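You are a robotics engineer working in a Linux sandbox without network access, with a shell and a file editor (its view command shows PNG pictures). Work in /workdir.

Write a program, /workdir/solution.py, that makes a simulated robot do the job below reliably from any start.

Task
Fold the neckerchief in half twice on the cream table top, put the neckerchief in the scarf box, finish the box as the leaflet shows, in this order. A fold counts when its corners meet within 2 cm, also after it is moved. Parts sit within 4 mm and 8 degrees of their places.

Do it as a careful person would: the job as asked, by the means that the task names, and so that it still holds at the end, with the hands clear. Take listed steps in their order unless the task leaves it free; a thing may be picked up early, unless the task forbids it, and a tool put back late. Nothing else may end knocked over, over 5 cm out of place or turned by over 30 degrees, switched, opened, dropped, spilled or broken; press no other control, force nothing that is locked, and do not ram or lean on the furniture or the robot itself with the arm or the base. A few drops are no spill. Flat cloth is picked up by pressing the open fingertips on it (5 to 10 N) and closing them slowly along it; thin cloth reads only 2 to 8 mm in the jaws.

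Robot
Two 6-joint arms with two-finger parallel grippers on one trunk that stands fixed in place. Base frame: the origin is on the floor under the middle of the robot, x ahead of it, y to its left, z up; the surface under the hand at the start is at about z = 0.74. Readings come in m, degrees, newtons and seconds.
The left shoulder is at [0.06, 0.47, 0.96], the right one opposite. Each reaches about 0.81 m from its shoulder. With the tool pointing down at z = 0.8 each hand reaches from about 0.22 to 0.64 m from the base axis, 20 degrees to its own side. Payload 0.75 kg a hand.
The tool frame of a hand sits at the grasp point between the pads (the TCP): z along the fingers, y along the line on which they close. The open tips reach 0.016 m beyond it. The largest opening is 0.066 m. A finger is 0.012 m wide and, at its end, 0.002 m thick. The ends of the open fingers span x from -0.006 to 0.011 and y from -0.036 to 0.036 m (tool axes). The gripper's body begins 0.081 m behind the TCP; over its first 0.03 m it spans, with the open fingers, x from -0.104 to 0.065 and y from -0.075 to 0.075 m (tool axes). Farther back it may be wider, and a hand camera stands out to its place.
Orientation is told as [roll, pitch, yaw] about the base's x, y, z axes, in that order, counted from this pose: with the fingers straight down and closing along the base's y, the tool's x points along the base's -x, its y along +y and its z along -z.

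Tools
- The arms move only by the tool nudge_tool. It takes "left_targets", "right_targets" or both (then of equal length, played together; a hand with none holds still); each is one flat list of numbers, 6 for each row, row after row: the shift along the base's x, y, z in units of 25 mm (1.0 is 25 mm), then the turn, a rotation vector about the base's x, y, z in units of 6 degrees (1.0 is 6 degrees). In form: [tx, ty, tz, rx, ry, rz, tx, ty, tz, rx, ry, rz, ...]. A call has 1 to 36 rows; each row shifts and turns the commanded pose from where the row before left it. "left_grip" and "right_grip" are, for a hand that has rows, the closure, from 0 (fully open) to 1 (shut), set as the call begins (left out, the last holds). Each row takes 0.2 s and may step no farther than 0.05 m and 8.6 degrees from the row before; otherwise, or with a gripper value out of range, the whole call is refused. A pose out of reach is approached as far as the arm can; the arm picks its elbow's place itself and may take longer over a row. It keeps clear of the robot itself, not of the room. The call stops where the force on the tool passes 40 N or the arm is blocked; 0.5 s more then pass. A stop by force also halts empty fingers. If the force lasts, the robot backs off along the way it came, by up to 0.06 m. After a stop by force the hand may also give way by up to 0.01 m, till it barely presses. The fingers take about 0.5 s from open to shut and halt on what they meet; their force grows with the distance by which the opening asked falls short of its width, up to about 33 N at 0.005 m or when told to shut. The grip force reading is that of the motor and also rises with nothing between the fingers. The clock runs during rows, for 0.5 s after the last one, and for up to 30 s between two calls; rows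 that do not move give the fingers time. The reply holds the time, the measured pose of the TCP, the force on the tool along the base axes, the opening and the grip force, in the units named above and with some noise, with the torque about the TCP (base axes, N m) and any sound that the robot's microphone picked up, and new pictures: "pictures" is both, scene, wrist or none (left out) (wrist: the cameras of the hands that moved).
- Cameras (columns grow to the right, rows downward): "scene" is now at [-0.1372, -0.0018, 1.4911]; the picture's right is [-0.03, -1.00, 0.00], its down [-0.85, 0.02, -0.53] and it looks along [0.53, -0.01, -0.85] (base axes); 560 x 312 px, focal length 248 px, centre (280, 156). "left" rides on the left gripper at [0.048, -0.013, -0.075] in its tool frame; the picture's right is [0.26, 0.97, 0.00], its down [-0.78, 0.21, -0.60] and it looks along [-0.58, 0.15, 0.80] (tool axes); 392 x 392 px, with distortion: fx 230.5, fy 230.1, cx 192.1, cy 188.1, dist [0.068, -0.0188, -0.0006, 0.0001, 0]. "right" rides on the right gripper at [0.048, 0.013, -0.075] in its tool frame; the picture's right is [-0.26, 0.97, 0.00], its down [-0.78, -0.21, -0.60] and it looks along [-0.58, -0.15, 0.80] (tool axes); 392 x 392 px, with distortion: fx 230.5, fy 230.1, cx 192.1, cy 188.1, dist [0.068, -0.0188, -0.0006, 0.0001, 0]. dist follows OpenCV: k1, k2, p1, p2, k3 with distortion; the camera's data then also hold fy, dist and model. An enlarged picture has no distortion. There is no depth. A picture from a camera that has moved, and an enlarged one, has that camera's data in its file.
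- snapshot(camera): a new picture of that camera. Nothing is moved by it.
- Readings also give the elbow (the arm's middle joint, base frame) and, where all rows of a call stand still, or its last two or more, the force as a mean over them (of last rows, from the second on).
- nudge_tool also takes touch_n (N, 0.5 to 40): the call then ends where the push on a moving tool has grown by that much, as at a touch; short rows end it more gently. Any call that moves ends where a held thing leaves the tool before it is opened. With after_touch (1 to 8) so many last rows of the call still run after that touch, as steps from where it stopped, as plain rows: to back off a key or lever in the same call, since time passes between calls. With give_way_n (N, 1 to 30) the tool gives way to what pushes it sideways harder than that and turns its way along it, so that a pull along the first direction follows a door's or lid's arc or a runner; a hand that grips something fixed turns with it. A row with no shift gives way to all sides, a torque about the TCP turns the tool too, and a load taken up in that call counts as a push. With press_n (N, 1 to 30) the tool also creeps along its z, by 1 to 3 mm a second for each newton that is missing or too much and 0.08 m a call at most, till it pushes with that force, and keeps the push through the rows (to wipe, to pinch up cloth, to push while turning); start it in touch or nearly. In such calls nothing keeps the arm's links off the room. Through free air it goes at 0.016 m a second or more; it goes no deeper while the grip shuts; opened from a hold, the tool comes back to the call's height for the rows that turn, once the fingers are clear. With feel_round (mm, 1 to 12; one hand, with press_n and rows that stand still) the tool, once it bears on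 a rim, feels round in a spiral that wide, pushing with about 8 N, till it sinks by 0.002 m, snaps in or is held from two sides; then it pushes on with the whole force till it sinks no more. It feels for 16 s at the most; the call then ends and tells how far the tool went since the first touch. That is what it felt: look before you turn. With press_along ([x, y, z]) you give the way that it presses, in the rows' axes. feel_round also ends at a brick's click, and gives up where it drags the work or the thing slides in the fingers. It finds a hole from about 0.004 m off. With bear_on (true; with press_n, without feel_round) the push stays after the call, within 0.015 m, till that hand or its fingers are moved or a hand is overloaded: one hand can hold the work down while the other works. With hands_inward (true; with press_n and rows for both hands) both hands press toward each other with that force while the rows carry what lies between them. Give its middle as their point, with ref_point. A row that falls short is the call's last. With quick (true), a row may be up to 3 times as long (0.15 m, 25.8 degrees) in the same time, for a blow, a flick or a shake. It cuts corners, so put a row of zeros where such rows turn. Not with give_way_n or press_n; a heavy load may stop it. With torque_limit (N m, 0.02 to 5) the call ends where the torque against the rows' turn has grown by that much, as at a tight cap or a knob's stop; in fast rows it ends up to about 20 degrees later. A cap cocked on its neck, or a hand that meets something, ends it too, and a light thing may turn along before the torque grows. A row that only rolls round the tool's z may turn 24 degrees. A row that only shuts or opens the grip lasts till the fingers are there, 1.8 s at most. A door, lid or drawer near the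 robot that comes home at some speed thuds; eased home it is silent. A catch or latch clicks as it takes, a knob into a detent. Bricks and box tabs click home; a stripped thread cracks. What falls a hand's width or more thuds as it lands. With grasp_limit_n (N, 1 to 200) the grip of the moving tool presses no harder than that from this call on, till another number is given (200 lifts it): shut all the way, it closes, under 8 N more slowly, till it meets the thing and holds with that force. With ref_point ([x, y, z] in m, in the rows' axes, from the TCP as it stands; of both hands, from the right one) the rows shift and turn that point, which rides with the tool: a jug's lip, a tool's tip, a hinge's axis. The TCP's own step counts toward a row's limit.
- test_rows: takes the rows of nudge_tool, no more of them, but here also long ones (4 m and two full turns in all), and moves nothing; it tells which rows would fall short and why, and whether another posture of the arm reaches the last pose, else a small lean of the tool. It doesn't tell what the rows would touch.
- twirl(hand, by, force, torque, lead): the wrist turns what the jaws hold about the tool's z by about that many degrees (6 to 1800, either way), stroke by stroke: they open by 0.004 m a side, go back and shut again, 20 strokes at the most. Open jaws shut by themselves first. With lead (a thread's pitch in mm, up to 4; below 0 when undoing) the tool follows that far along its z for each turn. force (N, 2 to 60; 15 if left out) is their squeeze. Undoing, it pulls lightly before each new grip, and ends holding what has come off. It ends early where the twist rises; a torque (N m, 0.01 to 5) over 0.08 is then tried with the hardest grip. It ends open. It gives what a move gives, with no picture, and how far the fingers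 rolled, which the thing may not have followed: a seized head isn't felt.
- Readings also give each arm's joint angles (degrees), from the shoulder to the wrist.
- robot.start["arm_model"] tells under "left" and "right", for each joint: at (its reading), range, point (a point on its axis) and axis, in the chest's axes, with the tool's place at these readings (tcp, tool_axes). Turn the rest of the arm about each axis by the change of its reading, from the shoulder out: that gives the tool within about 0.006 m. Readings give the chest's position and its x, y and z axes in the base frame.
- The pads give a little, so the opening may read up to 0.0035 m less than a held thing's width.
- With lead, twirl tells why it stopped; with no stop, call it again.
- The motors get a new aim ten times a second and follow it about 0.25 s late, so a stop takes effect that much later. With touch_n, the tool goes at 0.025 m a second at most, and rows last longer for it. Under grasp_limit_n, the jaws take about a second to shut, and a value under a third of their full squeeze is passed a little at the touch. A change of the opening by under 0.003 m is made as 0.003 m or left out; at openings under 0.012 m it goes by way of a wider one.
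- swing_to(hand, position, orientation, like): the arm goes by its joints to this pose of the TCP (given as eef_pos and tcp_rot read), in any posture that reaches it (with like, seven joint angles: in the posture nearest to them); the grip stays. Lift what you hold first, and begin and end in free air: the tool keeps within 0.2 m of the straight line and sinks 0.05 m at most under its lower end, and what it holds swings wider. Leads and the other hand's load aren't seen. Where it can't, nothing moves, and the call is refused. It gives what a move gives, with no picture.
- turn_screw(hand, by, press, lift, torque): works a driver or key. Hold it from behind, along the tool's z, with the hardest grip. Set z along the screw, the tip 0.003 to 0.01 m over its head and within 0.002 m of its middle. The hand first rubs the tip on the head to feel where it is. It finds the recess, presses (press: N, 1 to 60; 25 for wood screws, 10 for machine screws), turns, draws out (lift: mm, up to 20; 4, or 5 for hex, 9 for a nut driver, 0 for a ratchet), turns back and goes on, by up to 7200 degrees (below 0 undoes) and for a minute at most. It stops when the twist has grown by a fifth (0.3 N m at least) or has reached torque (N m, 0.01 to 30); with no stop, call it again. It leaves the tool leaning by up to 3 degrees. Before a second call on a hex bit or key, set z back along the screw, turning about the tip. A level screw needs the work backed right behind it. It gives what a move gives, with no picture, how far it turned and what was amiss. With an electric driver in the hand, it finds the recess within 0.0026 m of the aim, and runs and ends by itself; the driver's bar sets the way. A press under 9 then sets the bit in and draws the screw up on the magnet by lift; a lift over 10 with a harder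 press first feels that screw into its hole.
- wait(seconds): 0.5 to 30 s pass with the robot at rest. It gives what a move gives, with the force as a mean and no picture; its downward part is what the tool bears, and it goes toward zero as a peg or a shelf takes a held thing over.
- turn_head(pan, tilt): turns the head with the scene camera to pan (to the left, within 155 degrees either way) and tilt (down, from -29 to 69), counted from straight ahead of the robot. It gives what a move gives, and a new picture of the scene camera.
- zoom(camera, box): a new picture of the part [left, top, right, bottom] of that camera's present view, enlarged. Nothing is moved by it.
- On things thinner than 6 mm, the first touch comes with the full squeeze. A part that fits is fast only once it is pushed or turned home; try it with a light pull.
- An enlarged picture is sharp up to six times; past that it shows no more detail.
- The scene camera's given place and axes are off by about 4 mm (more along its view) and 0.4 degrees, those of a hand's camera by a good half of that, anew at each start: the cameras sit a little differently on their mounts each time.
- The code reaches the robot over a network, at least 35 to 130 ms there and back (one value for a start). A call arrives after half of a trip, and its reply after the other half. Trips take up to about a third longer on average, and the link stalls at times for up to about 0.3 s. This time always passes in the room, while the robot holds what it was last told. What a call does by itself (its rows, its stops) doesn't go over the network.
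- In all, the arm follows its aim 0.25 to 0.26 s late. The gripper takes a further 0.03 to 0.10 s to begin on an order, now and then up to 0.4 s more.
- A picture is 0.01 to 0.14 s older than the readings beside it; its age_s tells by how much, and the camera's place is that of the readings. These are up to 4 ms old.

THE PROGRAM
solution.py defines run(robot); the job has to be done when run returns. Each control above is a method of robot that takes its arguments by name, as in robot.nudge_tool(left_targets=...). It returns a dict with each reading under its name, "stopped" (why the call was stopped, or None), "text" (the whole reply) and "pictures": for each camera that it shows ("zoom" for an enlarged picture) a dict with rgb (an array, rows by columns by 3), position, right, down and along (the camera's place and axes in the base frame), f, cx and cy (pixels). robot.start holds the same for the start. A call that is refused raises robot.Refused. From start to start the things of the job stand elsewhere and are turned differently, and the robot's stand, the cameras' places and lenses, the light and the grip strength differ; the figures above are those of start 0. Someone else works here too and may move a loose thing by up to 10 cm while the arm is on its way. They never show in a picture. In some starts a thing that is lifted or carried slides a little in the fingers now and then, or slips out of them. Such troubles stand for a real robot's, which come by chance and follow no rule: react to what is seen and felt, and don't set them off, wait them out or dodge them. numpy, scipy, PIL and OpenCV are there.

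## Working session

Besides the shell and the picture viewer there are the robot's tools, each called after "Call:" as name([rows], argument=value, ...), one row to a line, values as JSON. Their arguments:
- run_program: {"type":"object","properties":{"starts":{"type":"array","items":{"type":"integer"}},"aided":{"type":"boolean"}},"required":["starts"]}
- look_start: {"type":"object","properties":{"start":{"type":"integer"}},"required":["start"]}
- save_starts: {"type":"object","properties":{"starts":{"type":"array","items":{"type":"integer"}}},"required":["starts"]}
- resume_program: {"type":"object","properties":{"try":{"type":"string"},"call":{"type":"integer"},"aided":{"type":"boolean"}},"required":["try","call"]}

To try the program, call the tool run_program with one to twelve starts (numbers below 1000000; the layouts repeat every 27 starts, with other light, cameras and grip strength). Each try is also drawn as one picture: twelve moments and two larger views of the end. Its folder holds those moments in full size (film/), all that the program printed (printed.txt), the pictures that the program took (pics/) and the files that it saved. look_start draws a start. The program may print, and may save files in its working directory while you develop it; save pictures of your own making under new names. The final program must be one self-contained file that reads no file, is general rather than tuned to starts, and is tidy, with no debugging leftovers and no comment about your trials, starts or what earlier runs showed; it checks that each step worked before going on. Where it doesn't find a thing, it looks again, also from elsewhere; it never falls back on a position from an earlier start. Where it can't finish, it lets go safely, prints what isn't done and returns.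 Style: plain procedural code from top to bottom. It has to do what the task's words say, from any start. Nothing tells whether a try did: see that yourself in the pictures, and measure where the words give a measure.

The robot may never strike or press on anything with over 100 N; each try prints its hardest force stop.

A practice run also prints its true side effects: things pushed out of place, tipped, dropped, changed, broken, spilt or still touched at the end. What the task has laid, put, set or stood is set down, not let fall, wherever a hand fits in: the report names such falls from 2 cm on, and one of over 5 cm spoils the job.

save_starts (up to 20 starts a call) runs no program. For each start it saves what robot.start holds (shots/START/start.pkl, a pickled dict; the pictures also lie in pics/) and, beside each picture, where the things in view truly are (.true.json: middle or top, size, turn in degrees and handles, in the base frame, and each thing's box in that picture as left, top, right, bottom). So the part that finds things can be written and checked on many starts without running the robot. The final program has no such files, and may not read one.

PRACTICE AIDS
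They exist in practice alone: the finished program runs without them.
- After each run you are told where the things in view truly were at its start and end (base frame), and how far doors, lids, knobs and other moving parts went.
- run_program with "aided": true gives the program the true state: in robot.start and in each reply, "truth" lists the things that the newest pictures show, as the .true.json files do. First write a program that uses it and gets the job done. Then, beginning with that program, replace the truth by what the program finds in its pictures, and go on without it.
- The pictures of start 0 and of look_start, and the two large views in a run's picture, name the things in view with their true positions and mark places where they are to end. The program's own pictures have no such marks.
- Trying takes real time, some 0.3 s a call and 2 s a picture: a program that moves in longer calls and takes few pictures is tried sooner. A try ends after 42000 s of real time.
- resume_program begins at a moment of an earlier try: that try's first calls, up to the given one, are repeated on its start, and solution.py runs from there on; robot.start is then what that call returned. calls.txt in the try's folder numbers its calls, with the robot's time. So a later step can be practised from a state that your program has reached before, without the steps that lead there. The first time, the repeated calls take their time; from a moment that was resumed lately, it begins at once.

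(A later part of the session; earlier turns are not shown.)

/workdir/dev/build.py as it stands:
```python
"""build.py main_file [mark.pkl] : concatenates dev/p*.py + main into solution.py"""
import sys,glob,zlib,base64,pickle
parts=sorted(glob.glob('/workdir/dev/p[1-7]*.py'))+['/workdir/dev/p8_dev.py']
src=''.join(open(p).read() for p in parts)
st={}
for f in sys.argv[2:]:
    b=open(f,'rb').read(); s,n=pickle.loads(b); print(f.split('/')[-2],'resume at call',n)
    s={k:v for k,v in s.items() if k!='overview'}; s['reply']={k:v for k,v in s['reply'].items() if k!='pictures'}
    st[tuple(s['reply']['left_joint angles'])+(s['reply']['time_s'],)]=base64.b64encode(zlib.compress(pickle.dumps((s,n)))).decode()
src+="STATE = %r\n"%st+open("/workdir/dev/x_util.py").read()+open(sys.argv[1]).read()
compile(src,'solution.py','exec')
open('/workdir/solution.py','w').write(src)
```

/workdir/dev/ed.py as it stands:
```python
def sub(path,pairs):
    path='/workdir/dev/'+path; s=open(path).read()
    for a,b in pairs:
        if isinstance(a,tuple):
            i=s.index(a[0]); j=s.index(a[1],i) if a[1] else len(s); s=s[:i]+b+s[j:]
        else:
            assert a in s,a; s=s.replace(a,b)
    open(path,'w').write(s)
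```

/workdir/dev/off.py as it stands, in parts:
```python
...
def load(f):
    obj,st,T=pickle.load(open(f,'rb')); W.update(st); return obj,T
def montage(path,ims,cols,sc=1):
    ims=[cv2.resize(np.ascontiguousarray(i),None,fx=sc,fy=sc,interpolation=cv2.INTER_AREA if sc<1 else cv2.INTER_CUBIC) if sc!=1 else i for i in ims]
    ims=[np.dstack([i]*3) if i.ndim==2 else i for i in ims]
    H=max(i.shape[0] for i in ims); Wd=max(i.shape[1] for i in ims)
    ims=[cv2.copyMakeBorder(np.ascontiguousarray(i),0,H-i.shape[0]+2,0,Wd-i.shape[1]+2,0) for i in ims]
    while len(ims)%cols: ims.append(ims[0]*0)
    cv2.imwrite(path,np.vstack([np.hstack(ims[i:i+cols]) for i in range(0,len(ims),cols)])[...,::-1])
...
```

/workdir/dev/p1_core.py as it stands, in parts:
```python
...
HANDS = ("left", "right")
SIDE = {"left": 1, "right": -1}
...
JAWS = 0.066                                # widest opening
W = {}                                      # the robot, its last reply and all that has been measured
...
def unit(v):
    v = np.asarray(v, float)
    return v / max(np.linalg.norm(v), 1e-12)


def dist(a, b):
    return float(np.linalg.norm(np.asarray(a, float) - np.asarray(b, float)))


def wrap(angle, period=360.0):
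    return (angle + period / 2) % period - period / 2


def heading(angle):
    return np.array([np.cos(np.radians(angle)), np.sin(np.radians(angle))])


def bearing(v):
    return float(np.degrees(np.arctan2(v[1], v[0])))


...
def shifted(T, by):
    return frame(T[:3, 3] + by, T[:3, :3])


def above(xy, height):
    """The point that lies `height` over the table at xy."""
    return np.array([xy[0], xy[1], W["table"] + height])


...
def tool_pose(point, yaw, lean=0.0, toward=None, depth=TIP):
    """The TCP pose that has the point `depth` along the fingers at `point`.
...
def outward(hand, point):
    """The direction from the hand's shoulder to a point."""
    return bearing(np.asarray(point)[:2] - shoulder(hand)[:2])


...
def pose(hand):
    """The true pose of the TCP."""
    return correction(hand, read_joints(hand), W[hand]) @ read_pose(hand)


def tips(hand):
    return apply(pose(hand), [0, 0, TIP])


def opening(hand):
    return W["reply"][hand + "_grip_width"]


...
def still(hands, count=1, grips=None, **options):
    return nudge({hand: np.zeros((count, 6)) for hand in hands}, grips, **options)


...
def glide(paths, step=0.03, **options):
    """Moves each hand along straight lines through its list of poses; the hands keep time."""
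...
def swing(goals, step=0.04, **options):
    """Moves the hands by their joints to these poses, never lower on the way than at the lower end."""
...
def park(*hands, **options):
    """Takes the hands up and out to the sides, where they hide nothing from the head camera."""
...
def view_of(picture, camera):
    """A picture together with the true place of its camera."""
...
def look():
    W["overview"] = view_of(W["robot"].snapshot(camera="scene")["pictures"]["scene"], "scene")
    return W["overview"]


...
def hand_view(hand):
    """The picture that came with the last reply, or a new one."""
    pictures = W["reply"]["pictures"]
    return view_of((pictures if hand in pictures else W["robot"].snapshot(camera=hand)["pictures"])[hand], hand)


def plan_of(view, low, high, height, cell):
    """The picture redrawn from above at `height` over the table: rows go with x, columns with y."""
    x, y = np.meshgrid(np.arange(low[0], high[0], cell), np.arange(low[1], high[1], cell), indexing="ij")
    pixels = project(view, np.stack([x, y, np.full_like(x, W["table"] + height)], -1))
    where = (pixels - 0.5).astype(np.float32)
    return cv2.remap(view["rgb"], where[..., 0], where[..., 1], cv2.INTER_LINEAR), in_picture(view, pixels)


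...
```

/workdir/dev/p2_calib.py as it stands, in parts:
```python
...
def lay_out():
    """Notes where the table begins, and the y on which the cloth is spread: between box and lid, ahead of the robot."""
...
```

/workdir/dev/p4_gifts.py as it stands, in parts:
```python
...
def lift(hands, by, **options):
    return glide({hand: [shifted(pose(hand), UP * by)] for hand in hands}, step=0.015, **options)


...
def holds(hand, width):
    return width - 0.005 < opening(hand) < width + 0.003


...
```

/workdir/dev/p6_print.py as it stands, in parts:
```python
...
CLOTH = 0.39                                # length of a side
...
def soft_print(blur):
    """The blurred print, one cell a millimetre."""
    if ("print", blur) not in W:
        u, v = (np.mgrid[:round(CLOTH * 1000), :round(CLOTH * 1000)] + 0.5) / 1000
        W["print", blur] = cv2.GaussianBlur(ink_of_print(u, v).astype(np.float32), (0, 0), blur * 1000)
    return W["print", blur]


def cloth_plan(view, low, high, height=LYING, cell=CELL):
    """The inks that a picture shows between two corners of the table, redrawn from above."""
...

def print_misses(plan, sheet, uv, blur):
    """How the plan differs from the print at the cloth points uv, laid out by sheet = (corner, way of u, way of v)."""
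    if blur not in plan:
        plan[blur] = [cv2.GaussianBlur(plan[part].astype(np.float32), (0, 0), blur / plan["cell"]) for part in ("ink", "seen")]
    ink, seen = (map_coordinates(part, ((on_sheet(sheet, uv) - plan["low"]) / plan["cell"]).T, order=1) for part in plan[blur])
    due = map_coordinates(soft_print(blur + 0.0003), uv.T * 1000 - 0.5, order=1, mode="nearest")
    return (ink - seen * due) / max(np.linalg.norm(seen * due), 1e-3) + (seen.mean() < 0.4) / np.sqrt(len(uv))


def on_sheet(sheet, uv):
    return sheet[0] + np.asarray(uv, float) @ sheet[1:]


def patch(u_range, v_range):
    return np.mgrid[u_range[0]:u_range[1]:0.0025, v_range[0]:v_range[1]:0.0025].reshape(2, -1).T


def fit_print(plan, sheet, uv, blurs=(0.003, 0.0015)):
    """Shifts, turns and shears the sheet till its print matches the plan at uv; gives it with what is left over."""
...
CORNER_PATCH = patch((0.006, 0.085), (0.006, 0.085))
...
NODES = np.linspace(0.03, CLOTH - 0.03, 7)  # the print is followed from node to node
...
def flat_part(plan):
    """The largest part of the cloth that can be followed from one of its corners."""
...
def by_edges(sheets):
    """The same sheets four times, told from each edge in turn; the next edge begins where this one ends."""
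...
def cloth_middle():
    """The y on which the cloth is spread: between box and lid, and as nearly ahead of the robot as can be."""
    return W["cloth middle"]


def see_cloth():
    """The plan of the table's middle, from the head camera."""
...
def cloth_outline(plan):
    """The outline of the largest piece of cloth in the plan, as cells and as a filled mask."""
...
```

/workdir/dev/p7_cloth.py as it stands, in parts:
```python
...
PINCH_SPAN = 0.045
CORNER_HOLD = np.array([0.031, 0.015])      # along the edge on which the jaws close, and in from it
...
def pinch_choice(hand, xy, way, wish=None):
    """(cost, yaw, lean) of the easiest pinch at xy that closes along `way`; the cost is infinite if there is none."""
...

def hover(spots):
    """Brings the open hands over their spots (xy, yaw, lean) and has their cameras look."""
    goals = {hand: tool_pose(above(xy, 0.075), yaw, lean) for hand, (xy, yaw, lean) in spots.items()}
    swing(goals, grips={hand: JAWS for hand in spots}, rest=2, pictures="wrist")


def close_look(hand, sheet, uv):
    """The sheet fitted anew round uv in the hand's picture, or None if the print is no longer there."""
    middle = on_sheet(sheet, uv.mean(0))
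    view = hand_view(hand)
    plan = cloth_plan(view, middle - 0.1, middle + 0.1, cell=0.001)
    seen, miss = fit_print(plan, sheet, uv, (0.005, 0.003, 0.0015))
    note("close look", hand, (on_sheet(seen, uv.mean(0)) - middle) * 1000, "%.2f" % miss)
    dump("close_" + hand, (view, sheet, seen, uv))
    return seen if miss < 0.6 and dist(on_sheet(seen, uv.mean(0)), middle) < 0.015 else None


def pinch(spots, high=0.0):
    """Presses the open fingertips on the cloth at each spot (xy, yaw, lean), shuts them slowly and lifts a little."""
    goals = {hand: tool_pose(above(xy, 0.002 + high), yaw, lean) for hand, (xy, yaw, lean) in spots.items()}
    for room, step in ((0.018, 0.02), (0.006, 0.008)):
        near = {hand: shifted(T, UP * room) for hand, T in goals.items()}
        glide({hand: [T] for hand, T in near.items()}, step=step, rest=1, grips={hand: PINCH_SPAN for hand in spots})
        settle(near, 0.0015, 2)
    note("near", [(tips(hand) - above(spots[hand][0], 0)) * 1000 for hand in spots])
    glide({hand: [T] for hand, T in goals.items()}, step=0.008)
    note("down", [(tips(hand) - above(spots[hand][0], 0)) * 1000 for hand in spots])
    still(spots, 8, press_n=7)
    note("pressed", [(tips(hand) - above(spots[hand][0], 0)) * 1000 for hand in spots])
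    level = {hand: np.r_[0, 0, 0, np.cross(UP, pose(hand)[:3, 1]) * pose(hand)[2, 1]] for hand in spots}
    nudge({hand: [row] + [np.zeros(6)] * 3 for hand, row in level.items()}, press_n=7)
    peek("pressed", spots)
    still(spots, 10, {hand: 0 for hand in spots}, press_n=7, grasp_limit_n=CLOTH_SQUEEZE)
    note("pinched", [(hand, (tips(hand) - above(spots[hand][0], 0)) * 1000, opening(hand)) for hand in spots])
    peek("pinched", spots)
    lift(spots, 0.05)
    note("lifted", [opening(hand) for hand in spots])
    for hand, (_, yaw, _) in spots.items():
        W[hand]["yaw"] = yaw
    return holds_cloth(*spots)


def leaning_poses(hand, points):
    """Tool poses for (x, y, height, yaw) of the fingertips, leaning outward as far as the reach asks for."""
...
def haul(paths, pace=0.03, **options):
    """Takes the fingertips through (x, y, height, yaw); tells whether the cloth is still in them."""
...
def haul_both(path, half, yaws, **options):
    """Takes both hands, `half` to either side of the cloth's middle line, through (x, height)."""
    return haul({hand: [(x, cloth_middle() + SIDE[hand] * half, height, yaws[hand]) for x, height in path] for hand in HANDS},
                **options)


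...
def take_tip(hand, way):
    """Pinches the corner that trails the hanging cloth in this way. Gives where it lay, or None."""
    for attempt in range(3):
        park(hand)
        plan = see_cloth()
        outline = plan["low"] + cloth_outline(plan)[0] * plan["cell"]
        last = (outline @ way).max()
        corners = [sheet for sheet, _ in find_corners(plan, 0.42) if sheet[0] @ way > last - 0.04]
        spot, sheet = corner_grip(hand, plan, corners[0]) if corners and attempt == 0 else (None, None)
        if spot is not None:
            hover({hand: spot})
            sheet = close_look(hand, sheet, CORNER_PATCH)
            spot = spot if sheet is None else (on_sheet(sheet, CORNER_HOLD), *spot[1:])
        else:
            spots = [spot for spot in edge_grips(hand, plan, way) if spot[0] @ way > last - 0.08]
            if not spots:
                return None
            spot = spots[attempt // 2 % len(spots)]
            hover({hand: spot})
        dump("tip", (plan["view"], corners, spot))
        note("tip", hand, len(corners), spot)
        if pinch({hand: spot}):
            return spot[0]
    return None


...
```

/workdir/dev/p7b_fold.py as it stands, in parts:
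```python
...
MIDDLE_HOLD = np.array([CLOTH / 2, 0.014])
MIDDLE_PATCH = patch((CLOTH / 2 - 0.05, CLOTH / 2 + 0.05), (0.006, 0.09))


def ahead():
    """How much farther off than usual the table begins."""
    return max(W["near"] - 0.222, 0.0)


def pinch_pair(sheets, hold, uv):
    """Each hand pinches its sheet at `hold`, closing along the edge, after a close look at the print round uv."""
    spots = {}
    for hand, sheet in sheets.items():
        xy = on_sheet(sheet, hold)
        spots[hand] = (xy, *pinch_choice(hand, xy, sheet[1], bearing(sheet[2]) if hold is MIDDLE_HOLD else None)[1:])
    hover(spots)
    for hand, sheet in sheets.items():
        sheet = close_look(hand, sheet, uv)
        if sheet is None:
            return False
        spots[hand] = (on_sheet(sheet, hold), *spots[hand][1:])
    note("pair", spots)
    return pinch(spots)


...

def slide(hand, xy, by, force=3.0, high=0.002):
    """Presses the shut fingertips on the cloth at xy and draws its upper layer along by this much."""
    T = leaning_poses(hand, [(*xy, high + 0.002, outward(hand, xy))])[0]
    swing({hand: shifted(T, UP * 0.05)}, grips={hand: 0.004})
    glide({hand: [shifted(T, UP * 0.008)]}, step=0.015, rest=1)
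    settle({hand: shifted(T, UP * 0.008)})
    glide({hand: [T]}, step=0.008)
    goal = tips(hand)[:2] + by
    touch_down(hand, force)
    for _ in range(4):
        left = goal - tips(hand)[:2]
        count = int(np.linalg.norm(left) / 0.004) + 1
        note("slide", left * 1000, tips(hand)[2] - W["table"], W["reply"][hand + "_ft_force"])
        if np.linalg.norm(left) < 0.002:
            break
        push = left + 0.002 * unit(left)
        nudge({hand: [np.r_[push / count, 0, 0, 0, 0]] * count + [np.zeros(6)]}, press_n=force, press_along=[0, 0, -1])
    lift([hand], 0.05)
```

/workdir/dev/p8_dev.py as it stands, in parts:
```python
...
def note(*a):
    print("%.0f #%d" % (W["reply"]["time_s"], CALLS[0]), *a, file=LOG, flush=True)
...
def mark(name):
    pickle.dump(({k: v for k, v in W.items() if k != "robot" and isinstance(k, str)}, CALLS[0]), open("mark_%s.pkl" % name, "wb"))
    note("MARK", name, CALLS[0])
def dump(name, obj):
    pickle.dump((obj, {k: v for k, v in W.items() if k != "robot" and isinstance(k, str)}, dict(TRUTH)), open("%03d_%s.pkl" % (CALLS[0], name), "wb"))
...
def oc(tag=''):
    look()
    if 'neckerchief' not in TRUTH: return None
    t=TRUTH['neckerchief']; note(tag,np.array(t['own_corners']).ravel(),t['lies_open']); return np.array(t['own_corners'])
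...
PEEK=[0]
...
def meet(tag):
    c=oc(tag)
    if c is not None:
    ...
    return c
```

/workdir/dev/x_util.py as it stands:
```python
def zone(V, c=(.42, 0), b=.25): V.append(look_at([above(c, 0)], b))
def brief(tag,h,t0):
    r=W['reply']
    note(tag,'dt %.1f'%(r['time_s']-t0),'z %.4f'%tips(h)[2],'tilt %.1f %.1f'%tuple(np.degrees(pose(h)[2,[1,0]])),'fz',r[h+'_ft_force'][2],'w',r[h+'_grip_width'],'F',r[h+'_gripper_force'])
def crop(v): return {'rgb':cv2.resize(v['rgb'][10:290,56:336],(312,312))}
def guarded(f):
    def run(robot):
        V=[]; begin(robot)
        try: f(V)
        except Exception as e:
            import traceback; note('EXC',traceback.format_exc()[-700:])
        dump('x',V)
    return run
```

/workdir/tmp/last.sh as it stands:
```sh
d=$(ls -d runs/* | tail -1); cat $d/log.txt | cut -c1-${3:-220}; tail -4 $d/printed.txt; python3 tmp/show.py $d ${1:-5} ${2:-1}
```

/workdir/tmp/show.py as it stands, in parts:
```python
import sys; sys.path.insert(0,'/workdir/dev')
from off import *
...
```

```bash
cd /workdir; cat > tmp/e.py <<'E'
import sys; sys.path.insert(0,'/workdir/dev')
from ed import sub
sub('p7_cloth.py',[(('def close_look','def pinch(spots'),'''def close_look(hand, plan, xy):
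    """Where the hand's picture shows the bit of cloth that the plan has at xy; None if it is no longer there."""
    view = hand_view(hand)
    close = cloth_plan(view, xy - 0.12, xy + 0.12)
    points = xy + patch((-0.09, 0.09), (-0.09, 0.09))
    points = points[np.linalg.norm(points - xy, axis=1) < 0.09]
    shift = np.zeros(2)
    for blur in (0.005, 0.002):
        due = plan_at(plan, points, blur)[0]

        def misses(shift):
            ink, seen = plan_at(close, points + shift, blur)
            return (ink - seen * due) / max(np.linalg.norm(seen * due), 1e-3)
        shift = least_squares(lambda shift: np.r_[misses(shift), 10 * shift], shift, x_scale=1e-3, max_nfev=12).x
    note("close look", hand, shift * 1000, "%.2f" % (misses(shift) ** 2).sum())
    dump("close_" + hand, (view, plan["view"], xy))
    return xy + shift if (misses(shift) ** 2).sum() < 0.6 and np.linalg.norm(shift) < 0.012 else None


'''),('''            sheet = close_look(hand, sheet, CORNER_PATCH)
            spot = spot if sheet is None else (on_sheet(sheet, CORNER_HOLD), *spot[1:])
''','''            xy = close_look(hand, plan, spot[0])
            spot = spot if xy is None else (xy, *spot[1:])
''')])
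sub('p6_print.py',[(('def print_misses','def on_sheet'),'''def plan_at(plan, points, blur):
    """The blurred ink at these points of the table, and how well they are seen."""
    if blur not in plan:
        plan[blur] = [cv2.GaussianBlur(plan[part].astype(np.float32), (0, 0), blur / plan["cell"]) for part in ("ink", "seen")]
    return [map_coordinates(part, ((points - plan["low"]) / plan["cell"]).T, order=1) for part in plan[blur]]


def print_misses(plan, sheet, uv, blur):
    """How the plan differs from the print at the cloth points uv, laid out by sheet = (corner, way of u, way of v)."""
    ink, seen = plan_at(plan, on_sheet(sheet, uv), blur)
    due = map_coordinates(soft_print(blur + 0.0003), uv.T * 1000 - 0.5, order=1, mode="nearest")
    return (ink - seen * due) / max(np.linalg.norm(seen * due), 1e-3) + (seen.mean() < 0.4) / np.sqrt(len(uv))


''')])
sub('p7b_fold.py',[(('MIDDLE_PATCH =','def ahead'),'''MIDDLE_PATCHES = [patch((CLOTH / 2 - half, CLOTH / 2 + half), (0.006, depth)) for half, depth in ((0.06, 0.15), (0.09, 0.18), (0.045, 0.21))]


'''),(('def pinch_pair','def slide'),'''def edge_middle(plan, edge):
    """The sheet at the middle of an edge, set along it by the dots and by the stripe's length from the corners."""
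    sheet, stripe = edge[3, 0], 0.0172
    middle = on_sheet(sheet, (CLOTH / 2, stripe))
    fits = [fit_print(plan, sheet, uv) for uv in MIDDLE_PATCHES]
    shifts = [0.0] + [(on_sheet(fit, (CLOTH / 2, stripe)) - middle) @ sheet[1] for fit, miss in fits if miss < 0.15]
    for first, way in ((0, 1), (6, -1)):
        if all((i, 0) in edge for i in range(first, 3, way)):
            points = [on_sheet(edge[i, 0], (NODES[i] - way * (NODES[0] - stripe) * (i == first), stripe)) for i in range(first, 3 + way, way)]
            shifts.append(way * (CLOTH / 2 - stripe - sum(map(dist, points, points[1:]))))
    note("middle", np.array(shifts) * 1000)
    return np.vstack([sheet[0] + np.median(shifts) * sheet[1], sheet[1:]])


def pinch_pair(plan, spots):
    """Both hands pinch their spots (xy, yaw, lean), after a close look."""
    hover(spots)
    seen = {hand: close_look(hand, plan, spot[0]) for hand, spot in spots.items()}
    return all(xy is not None for xy in seen.values()) and pinch({hand: (seen[hand], *spots[hand][1:]) for hand in spots})


def middle_spots(plan, edges):
    """Pinches (xy, yaw, lean) for both hands at the middles of two opposite edges; None if there are none."""
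    choices = []
    for pair in zip(edges, edges[2:] + edges[:2]):
        if all((3, 0) in edge for edge in pair) and pair[0][3, 0][2] @ heading(-90) > 0.6:
            sheets = {hand: edge_middle(plan, edge) for hand, edge in zip(HANDS, pair)}
            spots, total = {}, 0
            for hand, sheet in sheets.items():
                xy = on_sheet(sheet, MIDDLE_HOLD) + OFFSET[hand] * sheet[1] * np.sign(sheet[1][0])
                cost, yaw, lean = pinch_choice(hand, xy, sheet[1], bearing(sheet[2]))
                spots[hand], total = (xy, yaw, lean), total + cost
            choices.append((total, spots))
    cost, spots = min(choices, key=lambda choice: choice[0], default=(np.inf, None))
    return spots if cost < 4 else None


def first_fold(plan, spots):
    """Lifts the cloth by the middles of two edges, so that it hangs double, and lays it down away from the robot."""
    if not pinch_pair(plan, spots):
        return False
    yaws = {hand: W[hand]["yaw"] - wrap(W[hand]["yaw"] - 90, 180) for hand in HANDS}
    x = ahead()
    if not haul_both([(np.mean([tips(hand)[0] for hand in HANDS]) - 0.05, 0.22), (x + 0.25, 0.27), (x + 0.2, 0.21)], 0.182, yaws, rest=8):
        return False
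    hanging("hangA")
    mark("hangA")
    haul_both([(x + 0.32, 0.175), (x + 0.395, 0.085)], 0.182, yaws, pace=0.148, quick=True)
    if not haul_both([(x + 0.445, 0.015)], 0.182, yaws, pace=0.02, rest=1):
        return False
    meet("laid")
    still(HANDS, 3, {hand: 0.03 for hand in HANDS})
    glide({hand: [shifted(pose(hand), [0.03, 0, 0.003]), shifted(pose(hand), [0.035, 0, 0.07])] for hand in HANDS}, step=0.012)
    return True


''')])
E
python3 tmp/e.py; cat >> dev/p8_dev.py <<'E'
OFFSET={'left':0,'right':0}
def hanging(tag):
    c=oc()
    if c is None: return
    for h in HANDS:
        t=tips(h); k=np.argsort(abs(c[:,1]-t[1]))[:2]; note(tag,h,k,[(c[i]-t)*1000 for i in sorted(k)])
E
cat > dev/m_x.py <<'E'
@guarded
def run(V):
    lay_out(); PEEK[0]=1; OFFSET.update(left=.005,right=-.005)
    plan=see_cloth(); V.append(plan['view'])
    spots=middle_spots(plan,by_edges(flat_part(plan)))
    ok=first_fold(plan,spots); note('ok',ok)
    park(*HANDS); meet('fold1'); V.append(see_cloth()['view']); mark('fold1')
E
python3 dev/build.py dev/m_x.py runs/046_start19/mark_pass1.pkl
```

```text
046_start19 resume at call 145
```

Call:
resume_program(try="046_start19", call=145, aided=true)

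```text
start 19: the program ran to its end; ended at 322 s after 30 calls; force stops 0; side effects: none; picture: runs/053_start19/film.png
truly, at the start (base frame, m): neckerchief middle [0.389, -0.093, 0.758], its own corners [[0.377, -0.002, 0.741], [0.346, -0.112, 0.741], [0.334, -0.251, 0.741], [0.467, -0.023, 0.741]], 25% lying open; cream table top top [0.56, -0.05, 0.74], turned -90.0 degrees; scarf box top [0.359, -0.435, 0.744], turned -90.0 degrees; scarf box lid middle [0.416, 0.382, 0.766], turned -80.0 degrees; scent bottle middle [0.715, 0.47, 0.756], turned -85.0 degrees; cedar block middle [0.382, 0.162, 0.755], turned -165.0 degrees; ring case middle [0.647, 0.144, 0.755], turned 137.0 degrees; guest soap middle [0.582, -0.187, 0.754], turned -100.0 degrees; lip balm middle [0.594, -0.357, 0.754], turned -74.0 degrees; scarf box middle [0.39, -0.435, 0.76], turned -90.0 degrees
truly, at the end (base frame, m): neckerchief middle [0.38, 0.001, 0.742], its own corners [[0.297, 0.199, 0.741], [0.298, 0.197, 0.741], [0.289, -0.195, 0.741], [0.278, -0.185, 0.741]], 50% lying open; cream table top top [0.56, -0.05, 0.74], turned -90.0 degrees; scarf box top [0.359, -0.435, 0.744], turned -90.0 degrees; scarf box lid middle [0.416, 0.382, 0.766], turned -80.0 degrees; scent bottle middle [0.715, 0.47, 0.756], turned -85.0 degrees; cedar block middle [0.305, 0.549, 0.755], turned -90.0 degrees; ring case middle [0.622, 0.473, 0.755], turned -180.0 degrees; guest soap middle [0.601, -0.411, 0.754], turned -90.0 degrees; lip balm middle [0.596, -0.464, 0.754], turned -91.0 degrees; scarf box middle [0.39, -0.435, 0.76], turned -90.0 degrees
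```

```bash
cd /workdir; sh tmp/last.sh 4 .7; sed -i 's/left=.005,right=-.005/left=-.005,right=.005/' dev/m_x.py; python3 dev/build.py dev/m_x.py runs/046_start19/mark_pass1.pkl
```

```text
277 #145 resumed 145 ['stopped', 'text', 'time_s', 'left_eef_pos', 'left_tcp_rot', 'left_ft_force']
277 #148 middle [ 0.    -1.659 -2.201 -3.356 -2.445 -1.483]
277 #148 middle [ 0.    -0.904 -2.463 -3.34  -2.985  0.13 ]
285 #149 close look left [-4.363  0.683] 0.08
285 #149 close look right [ 0.376 -1.213] 0.10
292 #155 near [array([ 0.265, -1.052,  8.935]), array([ 2.09 , -1.084,  7.609])]
293 #156 down [array([ 0.743, -1.248,  4.618]), array([ 1.176, -0.86 ,  2.559])]
295 #157 pressed [array([ 1.013, -1.445, -0.293]), array([4.058, 1.131, 2.222])]
302 #161 pinched [('left', array([ 1.966, -3.603, -0.272]), 0.002), ('right', array([6.923, 4.296, 1.995]), 0.0022)]
304 #164 lifted [0.0021, 0.0021]
310 #166  [ 0.218  0.194  0.789  0.226  0.194  0.787  0.234 -0.196  0.78   0.218 -0.19   0.779] 0.12
310 #166 hangA left [0 1] [array([   8.832,   19.273, -175.521]), array([  16.832,   19.273, -177.521])]
310 #166 hangA right [3 2] [array([  25.214,  -16.451, -180.224]), array([   9.214,  -10.451, -181.224])]
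310 #166 MARK hangA 166
313 #169 laid [ 0.297  0.199  0.741  0.298  0.197  0.741  0.289 -0.195  0.741  0.277 -0.185  0.741] 0.48
313 #169 laid MEET [(2, 1, 0), (16, 3, 2)] max 394
316 #171 ok True
322 #174 fold1 [ 0.297  0.199  0.741  0.298  0.197  0.741  0.289 -0.195  0.741  0.278 -0.185  0.741] 0.5
322 #174 fold1 MEET [(2, 1, 0), (15, 3, 2)] max 394
322 #175 MARK fold1 175
046_start19 resume at call 145
```

Call:
resume_program(try="046_start19", call=145, aided=true)

```text
start 19: the program ran to its end; ended at 320 s after 28 calls; force stops 0; side effects: none; picture: runs/054_start19/film.png
truly, at the start (base frame, m): neckerchief middle [0.389, -0.093, 0.758], its own corners [[0.377, -0.002, 0.741], [0.346, -0.112, 0.741], [0.334, -0.251, 0.741], [0.467, -0.023, 0.741]], 25% lying open; cream table top top [0.56, -0.05, 0.74], turned -90.0 degrees; scarf box top [0.359, -0.435, 0.744], turned -90.0 degrees; scarf box lid middle [0.416, 0.382, 0.766], turned -80.0 degrees; scent bottle middle [0.715, 0.47, 0.756], turned -85.0 degrees; cedar block middle [0.382, 0.162, 0.755], turned -165.0 degrees; ring case middle [0.647, 0.144, 0.755], turned 137.0 degrees; guest soap middle [0.582, -0.187, 0.754], turned -100.0 degrees; lip balm middle [0.594, -0.357, 0.754], turned -74.0 degrees; scarf box middle [0.39, -0.435, 0.76], turned -90.0 degrees
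truly, at the end (base frame, m): neckerchief middle [0.406, 0.003, 0.742], its own corners [[0.349, 0.211, 0.741], [0.345, 0.206, 0.741], [0.297, -0.186, 0.741], [0.288, -0.172, 0.741]], 50% lying open; cream table top top [0.56, -0.05, 0.74], turned -90.0 degrees; scarf box top [0.359, -0.435, 0.744], turned -90.0 degrees; scarf box lid middle [0.416, 0.382, 0.766], turned -80.0 degrees; scent bottle middle [0.715, 0.47, 0.756], turned -85.0 degrees; cedar block middle [0.305, 0.549, 0.755], turned -90.0 degrees; ring case middle [0.622, 0.473, 0.755], turned -180.0 degrees; guest soap middle [0.601, -0.411, 0.754], turned -90.0 degrees; lip balm middle [0.596, -0.464, 0.754], turned -91.0 degrees; scarf box middle [0.39, -0.435, 0.76], turned -90.0 degrees
```

```bash
cd /workdir; sh tmp/last.sh 4 .7
```

```text
277 #145 resumed 145 ['stopped', 'text', 'time_s', 'left_eef_pos', 'left_tcp_rot', 'left_ft_force']
277 #148 middle [ 0.     0.448 -0.063 -1.332 -0.008  0.589]
277 #148 middle [ 0.    -2.096 -3.656 -4.392 -4.055 -0.434]
285 #149 close look left [-3.448  0.642] 0.08
285 #149 close look right [ 0.361 -1.23 ] 0.09
290 #153 near [array([-0.323,  0.765,  7.55 ]), array([ 0.628, -0.483,  9.153])]
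291 #154 down [array([ 0.411, -0.263,  1.309]), array([ 1.489, -0.298,  3.215])]
293 #155 pressed [array([ 1.119, -0.981, -0.096]), array([2.334, 0.311, 2.3  ])]
300 #159 pinched [('left', array([ 3.314, -3.283, -0.462]), 0.0021), ('right', array([3.052, 0.769, 1.953]), 0.0021)]
302 #162 lifted [0.0021, 0.0021]
307 #164  [ 0.204  0.194  0.794  0.221  0.19   0.791  0.201 -0.2    0.782  0.204 -0.188  0.785] 0.11
307 #164 hangA left [1 0] [array([  -4.522,   21.536, -175.12 ]), array([  12.478,   17.536, -178.12 ])]
307 #164 hangA right [3 2] [array([  -8.389,  -16.548, -181.388]), array([  -5.389,   -4.548, -178.388])]
307 #164 MARK hangA 164
310 #167 laid [ 0.336  0.205  0.741  0.331  0.201  0.741  0.299 -0.194  0.741  0.289 -0.18   0.741] 0.43
310 #167 laid MEET [(6, 1, 0), (17, 3, 2)] max 401
314 #169 ok True
320 #172 fold1 [ 0.349  0.211  0.741  0.345  0.206  0.741  0.297 -0.186  0.741  0.288 -0.172  0.741] 0.5
320 #172 fold1 MEET [(6, 1, 0), (17, 3, 2)] max 400
320 #173 MARK fold1 173
```

```bash
cd /workdir
cat > tmp/t8.py <<'E'
import sys,time; sys.path.insert(0,'/workdir/dev')
from off import *
ims=[]
V,T=load(sorted(glob.glob('runs/053_start19/*_x.pkl'))[-1])
ims.append(plan_of(V[0],(.5,-.26),(.74,.22),.002,.0007)[0][::-1,::-1])
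ims.append(plan_of(V[1],(.25,-.24),(.5,.24),.002,.0007)[0][::-1,::-1])
V,T=load(sorted(glob.glob('runs/054_start19/*_x.pkl'))[-1])
ims.append(plan_of(V[1],(.25,-.24),(.56,.24),.002,.0007)[0][::-1,::-1])
montage('tmp/a.png',ims,2,1)
E
python3 tmp/t8.py; grep -n "tip\|lifted\|pinched" runs/046_start19/log.txt | cut -c1-200
```

```text
26:177 #104 pinched [('left', array([ 11.428, -10.195,  -0.182]), 0.0034)]
27:178 #105 lifted [0.0034]
28:198 #109 tip right 0 (array([0.445, 0.027]), 90.0, np.int64(18))
32:212 #117 pinched [('right', array([ 3.232, 11.291,  5.42 ]), 0.0022)]
33:214 #118 lifted [0.0022]
35:241 #127 tip left 0 (array([0.463, 0.031]), -49.999999999999986, np.int64(6))
39:256 #135 pinched [('left', array([ 7.115, -7.166,  0.652]), 0.0022)]
40:257 #136 lifted [0.0022]
```

View /workdir/tmp/a.png

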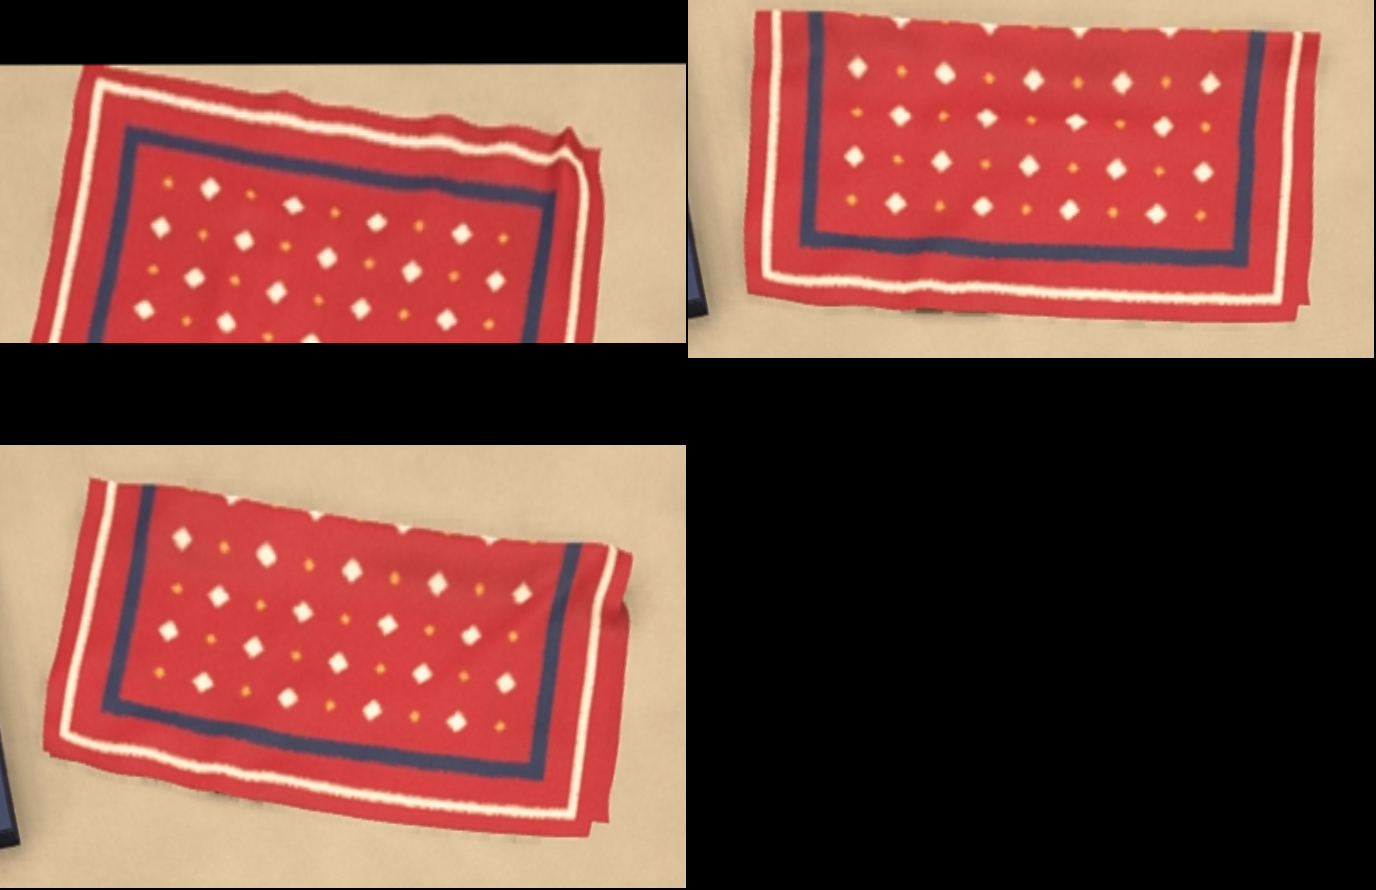

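```bash
cd /workdir; cat > tmp/e.py <<'E'
import sys; sys.path.insert(0,'/workdir/dev')
from ed import sub
sub('p7_cloth.py',[("def pinch(spots, high=0.0):","def pinch(spots, high=0.0, span=PINCH_SPAN, force=7):"),
("grips={hand: PINCH_SPAN for hand in spots})\n        settle","grips={hand: span for hand in spots})\n        settle"),
("still(spots, 8, press_n=7)","still(spots, 8, press_n=force)"),("level.items()}, press_n=7)","level.items()}, press_n=force)"),
("still(spots, 10, {hand: 0 for hand in spots}, press_n=7,","still(spots, 10, {hand: 0 for hand in spots}, press_n=force,")])
sub('p7b_fold.py',[(('    haul_both([(x + 0.32, 0.175)','        return False\n    meet("laid")'),'''    lay = [(0.28, 0.195), (0.36, 0.145), (0.405, 0.09), (0.425, 0.06), (0.438, 0.035), (0.445, 0.015)]
    if not haul_both(np.array(lay) + [x, 0], 0.182, yaws, pace=0.12, quick=True, rest=1):
''')])
E
python3 tmp/e.py
cat > dev/m_x.py <<'E'
@guarded
def run(V):
    for span,inside,force in ((.064,.014,7),(.064,.014,12),(.054,.008,9)):
        c=oc('before'); m=(c[0]+c[3])[:2]/2+[inside-.004,0]
        spot={'left':(m,0,0)}; hover(spot); pinch(spot,.001,span,force); c2=oc(); note('DRAWN',span,force,(c2-c)[:,1]*1000,opening('left'))
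        V.append(crop(view_of(W['robot'].snapshot(camera='left')['pictures']['left'],'left')))
        glide({'left':[tool_pose(above(m,.006),0)]},step=.01); still(['left'],6,{'left':span},press_n=4); lift(['left'],.06); park('left'); meet('after')
        V.append(see_cloth()['view'])
E
python3 dev/build.py dev/m_x.py runs/053_start19/mark_fold1.pkl
```

```text
053_start19 resume at call 175
```

Call:
resume_program(try="053_start19", call=175, aided=true)

```text
start 19: the program ran to its end; ended at 434 s after 64 calls; force stops 0; side effects: none; picture: runs/055_start19/film.png
truly, at the start (base frame, m): neckerchief middle [0.389, -0.093, 0.758], its own corners [[0.377, -0.002, 0.741], [0.346, -0.112, 0.741], [0.334, -0.251, 0.741], [0.467, -0.023, 0.741]], 25% lying open; cream table top top [0.56, -0.05, 0.74], turned -90.0 degrees; scarf box top [0.359, -0.435, 0.744], turned -90.0 degrees; scarf box lid middle [0.416, 0.382, 0.766], turned -80.0 degrees; scent bottle middle [0.715, 0.47, 0.756], turned -85.0 degrees; cedar block middle [0.382, 0.162, 0.755], turned -165.0 degrees; ring case middle [0.647, 0.144, 0.755], turned 137.0 degrees; guest soap middle [0.582, -0.187, 0.754], turned -100.0 degrees; lip balm middle [0.594, -0.357, 0.754], turned -74.0 degrees; scarf box middle [0.39, -0.435, 0.76], turned -90.0 degrees
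truly, at the end (base frame, m): neckerchief middle [0.356, 0.001, 0.746], its own corners [[0.247, 0.126, 0.741], [0.25, 0.13, 0.741], [0.244, -0.134, 0.741], [0.234, -0.108, 0.741]], 42% lying open; cream table top top [0.56, -0.05, 0.74], turned -90.0 degrees; scarf box top [0.359, -0.435, 0.744], turned -90.0 degrees; scarf box lid middle [0.416, 0.382, 0.766], turned -80.0 degrees; scent bottle middle [0.715, 0.47, 0.756], turned -85.0 degrees; cedar block middle [0.305, 0.549, 0.755], turned -90.0 degrees; ring case middle [0.622, 0.473, 0.755], turned -180.0 degrees; guest soap middle [0.601, -0.411, 0.754], turned -90.0 degrees; lip balm middle [0.596, -0.464, 0.754], turned -91.0 degrees; scarf box middle [0.39, -0.435, 0.76], turned -90.0 degrees
```

```bash
cd /workdir; sh tmp/last.sh 2 .9 | grep -v "near\|down"
```

```text
322 #175 resumed 175 ['stopped', 'text', 'time_s', 'left_eef_pos', 'left_tcp_rot', 'left_ft_force']
322 #177 before [ 0.297  0.199  0.741  0.298  0.197  0.741  0.289 -0.195  0.741  0.278 -0.185  0.741] 0.5
338 #185 pressed [array([ 1.452, -0.028, -0.316])]
346 #187 pinched [('left', array([ 3.929, -2.428,  0.065]), 0.0076)]
347 #188 lifted [0.0032]
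347 #189  [ 0.275  0.166  0.741  0.277  0.165  0.741  0.274 -0.175  0.741  0.259 -0.153  0.741] 0.46
347 #189 DRAWN 0.064 7 [-33. -32.  20.  32.] 0.0032
359 #196 after [ 0.269  0.154  0.741  0.271  0.153  0.741  0.273 -0.175  0.741  0.259 -0.153  0.741] 0.46
359 #196 after MEET [(2, 1, 0), (26, 3, 2)] max 329
359 #198 before [ 0.269  0.154  0.741  0.271  0.153  0.741  0.273 -0.175  0.741  0.259 -0.153  0.741] 0.46
373 #205 pressed [array([ 3.202, -5.841, -0.067])]
381 #207 pinched [('left', array([  6.26 , -11.531,  -0.691]), 0.0064)]
383 #208 lifted [0.0034]
383 #209  [ 0.246  0.127  0.741  0.25   0.13   0.741  0.243 -0.132  0.741  0.234 -0.106  0.741] 0.42
383 #209 DRAWN 0.064 12 [-27. -23.  43.  47.] 0.0034
394 #216 after [ 0.247  0.126  0.741  0.25   0.13   0.741  0.244 -0.134  0.741  0.234 -0.108  0.741] 0.42
394 #216 after MEET [(5, 1, 0), (28, 3, 2)] max 264
394 #218 before [ 0.247  0.126  0.741  0.25   0.13   0.741  0.244 -0.134  0.741  0.234 -0.108  0.741] 0.42
411 #227 pressed [array([ 2.897, -2.316, -1.743])]
420 #229 pinched [('left', array([ 2.932, -1.134, -2.038]), 0.0454)]
422 #230 lifted [0.0235]
422 #231  [ 0.247  0.126  0.741  0.25   0.13   0.741  0.244 -0.134  0.741  0.234 -0.108  0.741] 0.42
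422 #231 DRAWN 0.054 9 [0. 0. 0. 0.] 0.0235
434 #238 after [ 0.247  0.126  0.741  0.25   0.13   0.741  0.244 -0.134  0.741  0.234 -0.108  0.741] 0.42
434 #238 after MEET [(5, 1, 0), (28, 3, 2)] max 264
```

View /workdir/tmp/a.png

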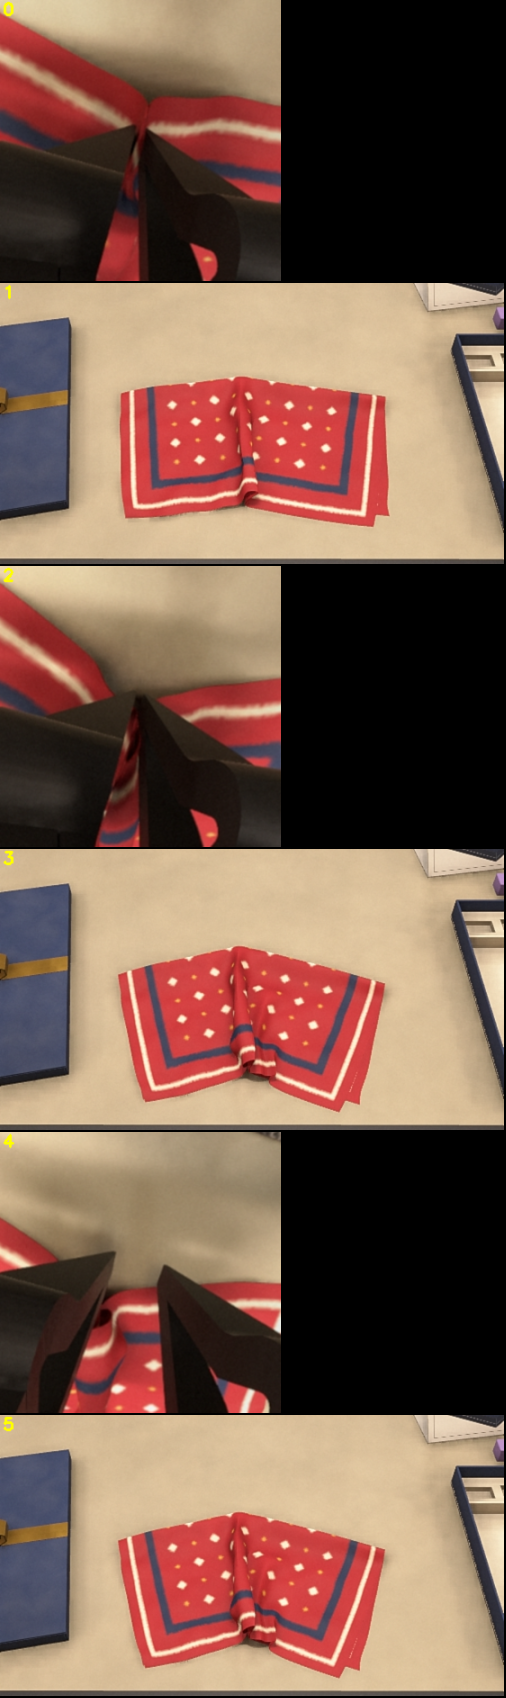

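```bash
cd /workdir
cat > tmp/t9.py <<'E'
import sys,time; sys.path.insert(0,'/workdir/dev')
from off import *
V,T=load(sorted(glob.glob('runs/053_start19/*_x.pkl'))[-1])
for xn in (.26,.29):
  for y0 in (.10,.14,.18):
    lay=[(0,.2),(.08,.185),(.16,.135),(.2,.085),(.22,.055),(.235,.015)]
    print(xn,y0,[[round(np.degrees(np.arccos(-T[2,2]))) for T in leaning_poses(h,[(x,y0-d,z,yaw) for d,z in lay])] for h,x,yaw in (('left',xn,-180),('right',xn+.165,0))])
for y in (-.05,0,.05,.1):
    print(y,[(x,pinch_choice('right',np.array([x,y]),np.array([0,1.]),0),pinch_choice('left',np.array([x-.165,y]),np.array([0,1.]),-180)) for x in (.43,.46,.49)])
E
python3 tmp/t9.py
```

```text
0.26 0.1 [[0, 1, 4, 9, 14, 18], [34, 30, 24, 18, 12, 8]]
0.26 0.14 [[0, 0, 0, 1, 4, 7], [42, 38, 32, 26, 20, 16]]
0.26 0.18 [[0, 0, 0, 0, 0, 0], [54, 50, 44, 38, 32, 28]]
0.29 0.1 [[0, 2, 6, 12, 16, 19], [38, 34, 28, 22, 16, 12]]
0.29 0.14 [[0, 0, 1, 4, 8, 11], [46, 42, 36, 30, 24, 19]]
0.29 0.18 [[0, 0, 0, 0, 0, 0], [58, 54, 48, 42, 36, 32]]
-0.05 [(0.43, (np.float64(7.894919286223336e-17), -7.105427357601002e-15, np.int64(0)), (np.float64(0.5333333333333333), -180.0, np.int64(8))), (0.46, (np.float64(7.894919286223336e-17), -7.105427357601002e-15, np.int64(0)), (np.float64(0.0), -180.0, np.int64(0))), (0.49, (np.float64(0.4000000000000001), 7.105427357601002e-15, np.int64(6)), (np.float64(0.0), -180.0, np.int64(0)))]
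0 [(0.43, (np.float64(0.4), 0.0, np.int64(6)), (np.float64(0.5333333333333333), -180.0, np.int64(8))), (0.46, (np.float64(1.2), 0.0, np.int64(18)), (np.float64(3.1579677144893343e-16), -179.99999999999997, np.int64(0))), (0.49, (np.float64(1.6), -7.105427357601002e-15, np.int64(24)), (np.float64(0.0), -180.0, np.int64(0)))]
0.05 [(0.43, (np.float64(2.4), 0.0, np.int64(36)), (np.float64(0.5333333333333333), -180.0, np.int64(8))), (0.46, (inf, 0.0, 0.0), (np.float64(0.0), -180.0, np.int64(0))), (0.49, (inf, 0.0, 0.0), (np.float64(3.1579677144893343e-16), -179.99999999999997, np.int64(0)))]
0.1 [(0.43, (inf, 0.0, 0.0), (np.float64(0.5333333333333333), -180.0, np.int64(8))), (0.46, (inf, 0.0, 0.0), (np.float64(0.0), -180.0, np.int64(0))), (0.49, (inf, 0.0, 0.0), (np.float64(3.1579677144893343e-16), -180.00000000000003, np.int64(0)))]
```

```bash
cd /workdir; cat > tmp/e.py <<'E'
import sys; sys.path.insert(0,'/workdir/dev')
from ed import sub
sub('p7b_fold.py',[(('def slide(',None),'''def cloth_ends(plan, start, way):
    """How far the cloth goes on from a point in this way."""
    filled = cloth_outline(plan)[1].astype(np.float32)
    steps = np.arange(0, 0.25, 0.001)
    inside = map_coordinates(filled, ((start + steps[:, None] * unit(way) - plan["low"]) / plan["cell"]).T, order=1)
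    return float(steps[np.argmax(np.r_[inside[:-1], 0] < 0.5)])


def second_fold(plan, edge):
    """Lifts the double cloth by the middles of its long sides, and lays it down toward the box."""
    near = edge_middle(plan, edge)
    far = edge[3, 2]
    inner = on_sheet(far, (CLOTH / 2, NODES[2]))
    holds = [(on_sheet(near, MIDDLE_HOLD + [0, 0.002]), near), (inner + unit(far[2]) * (cloth_ends(plan, inner, far[2]) - 0.016), far)]
    choices = []
    for hands in (HANDS, HANDS[::-1]):
        spots, total = {}, 0
        for hand, (xy, sheet), back in zip(hands, holds, (180, 0)):
            cost, yaw, lean = pinch_choice(hand, xy, sheet[1], outward(hand, xy) + wrap(bearing(sheet[2]) + back - outward(hand, xy)))
            spots[hand], total = (xy, yaw, lean), total + cost
        choices.append((total, spots))
    note("second", choices)
    spots = min(choices, key=lambda choice: choice[0])[1]
    hands = list(spots)
    for hand in hands:
        hover({hand: spots[hand]}, 0.1)
        xy = close_look(hand, plan, spots[hand][0])
        if xy is None:
            return False
        spots[hand] = (xy, *spots[hand][1:])
    if not pinch(spots, 0.002, SPAN2[0]):
        return False
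    length = dist(*(tips(hand)[:2] for hand in hands))
    note("bar", length, dist(holds[0][0], holds[1][0]))
    length = dist(holds[0][0], holds[1][0])
    x, y = 0.265 + ahead(), cloth_middle()
    yaws = {hand: W[hand]["yaw"] - wrap(W[hand]["yaw"], 180) for hand in hands}

    def bar(path, **options):
        return haul({hand: [(x + k * length, y + across, height, yaws[hand]) for across, height in path] for k, hand in enumerate(hands)}, **options)
    if not bar([(0.0, 0.15), (0.08, 0.24), (0.125, 0.2)], rest=8):
        return False
    note("hangB", [tips(h) for h in hands], [opening(h) for h in hands])
    oc("hangB")
    mark("hangB")
    if not bar([(0.045, 0.185), (-0.03, 0.14), (-0.072, 0.085), (-0.092, 0.055), (-0.104, 0.033), (-0.11, 0.016)], pace=0.12, quick=True, rest=1):
        return False
    meet("laid2")
    still(HANDS, 3, {hand: 0.035 for hand in HANDS})
    glide({hand: [shifted(pose(hand), [0, -0.03, 0.004]), shifted(pose(hand), [0, -0.035, 0.07])] for hand in HANDS}, step=0.012)
    return True
''')])
sub('p7_cloth.py',[(('def hover(','def close_look'),'''def hover(spots, aside=0.0):
    """Brings the open hands over their spots (xy, yaw, lean), each from its own side, and has their cameras look."""
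    goals = {hand: tool_pose(above(xy, 0.075), yaw, lean) for hand, (xy, yaw, lean) in spots.items()}
    if aside:
        swing({hand: shifted(T, [0, aside * SIDE[hand], 0.03]) for hand, T in goals.items()})
    swing(goals, grips={hand: JAWS for hand in spots}, rest=2, pictures="wrist")


''')])
E
python3 tmp/e.py; echo "SPAN2=[.062]" >> dev/p8_dev.py
cat > dev/m_x.py <<'E'
@guarded
def run(V):
    lay_out(); PEEK[0]=1
    plan=see_cloth(); V.append(plan['view'])
    E=by_edges(flat_part(plan)); edge=[e for e in E if (3,0) in e and (3,2) in e][0]
    ok=second_fold(plan,edge); note('ok',ok)
    park(*HANDS); meet('fold2'); V.append(see_cloth()['view']); mark('fold2')
E
python3 dev/build.py dev/m_x.py runs/053_start19/mark_fold1.pkl runs/048_start4/mark_fold1.pkl
```

```text
053_start19 resume at call 175
048_start4 resume at call 165
```

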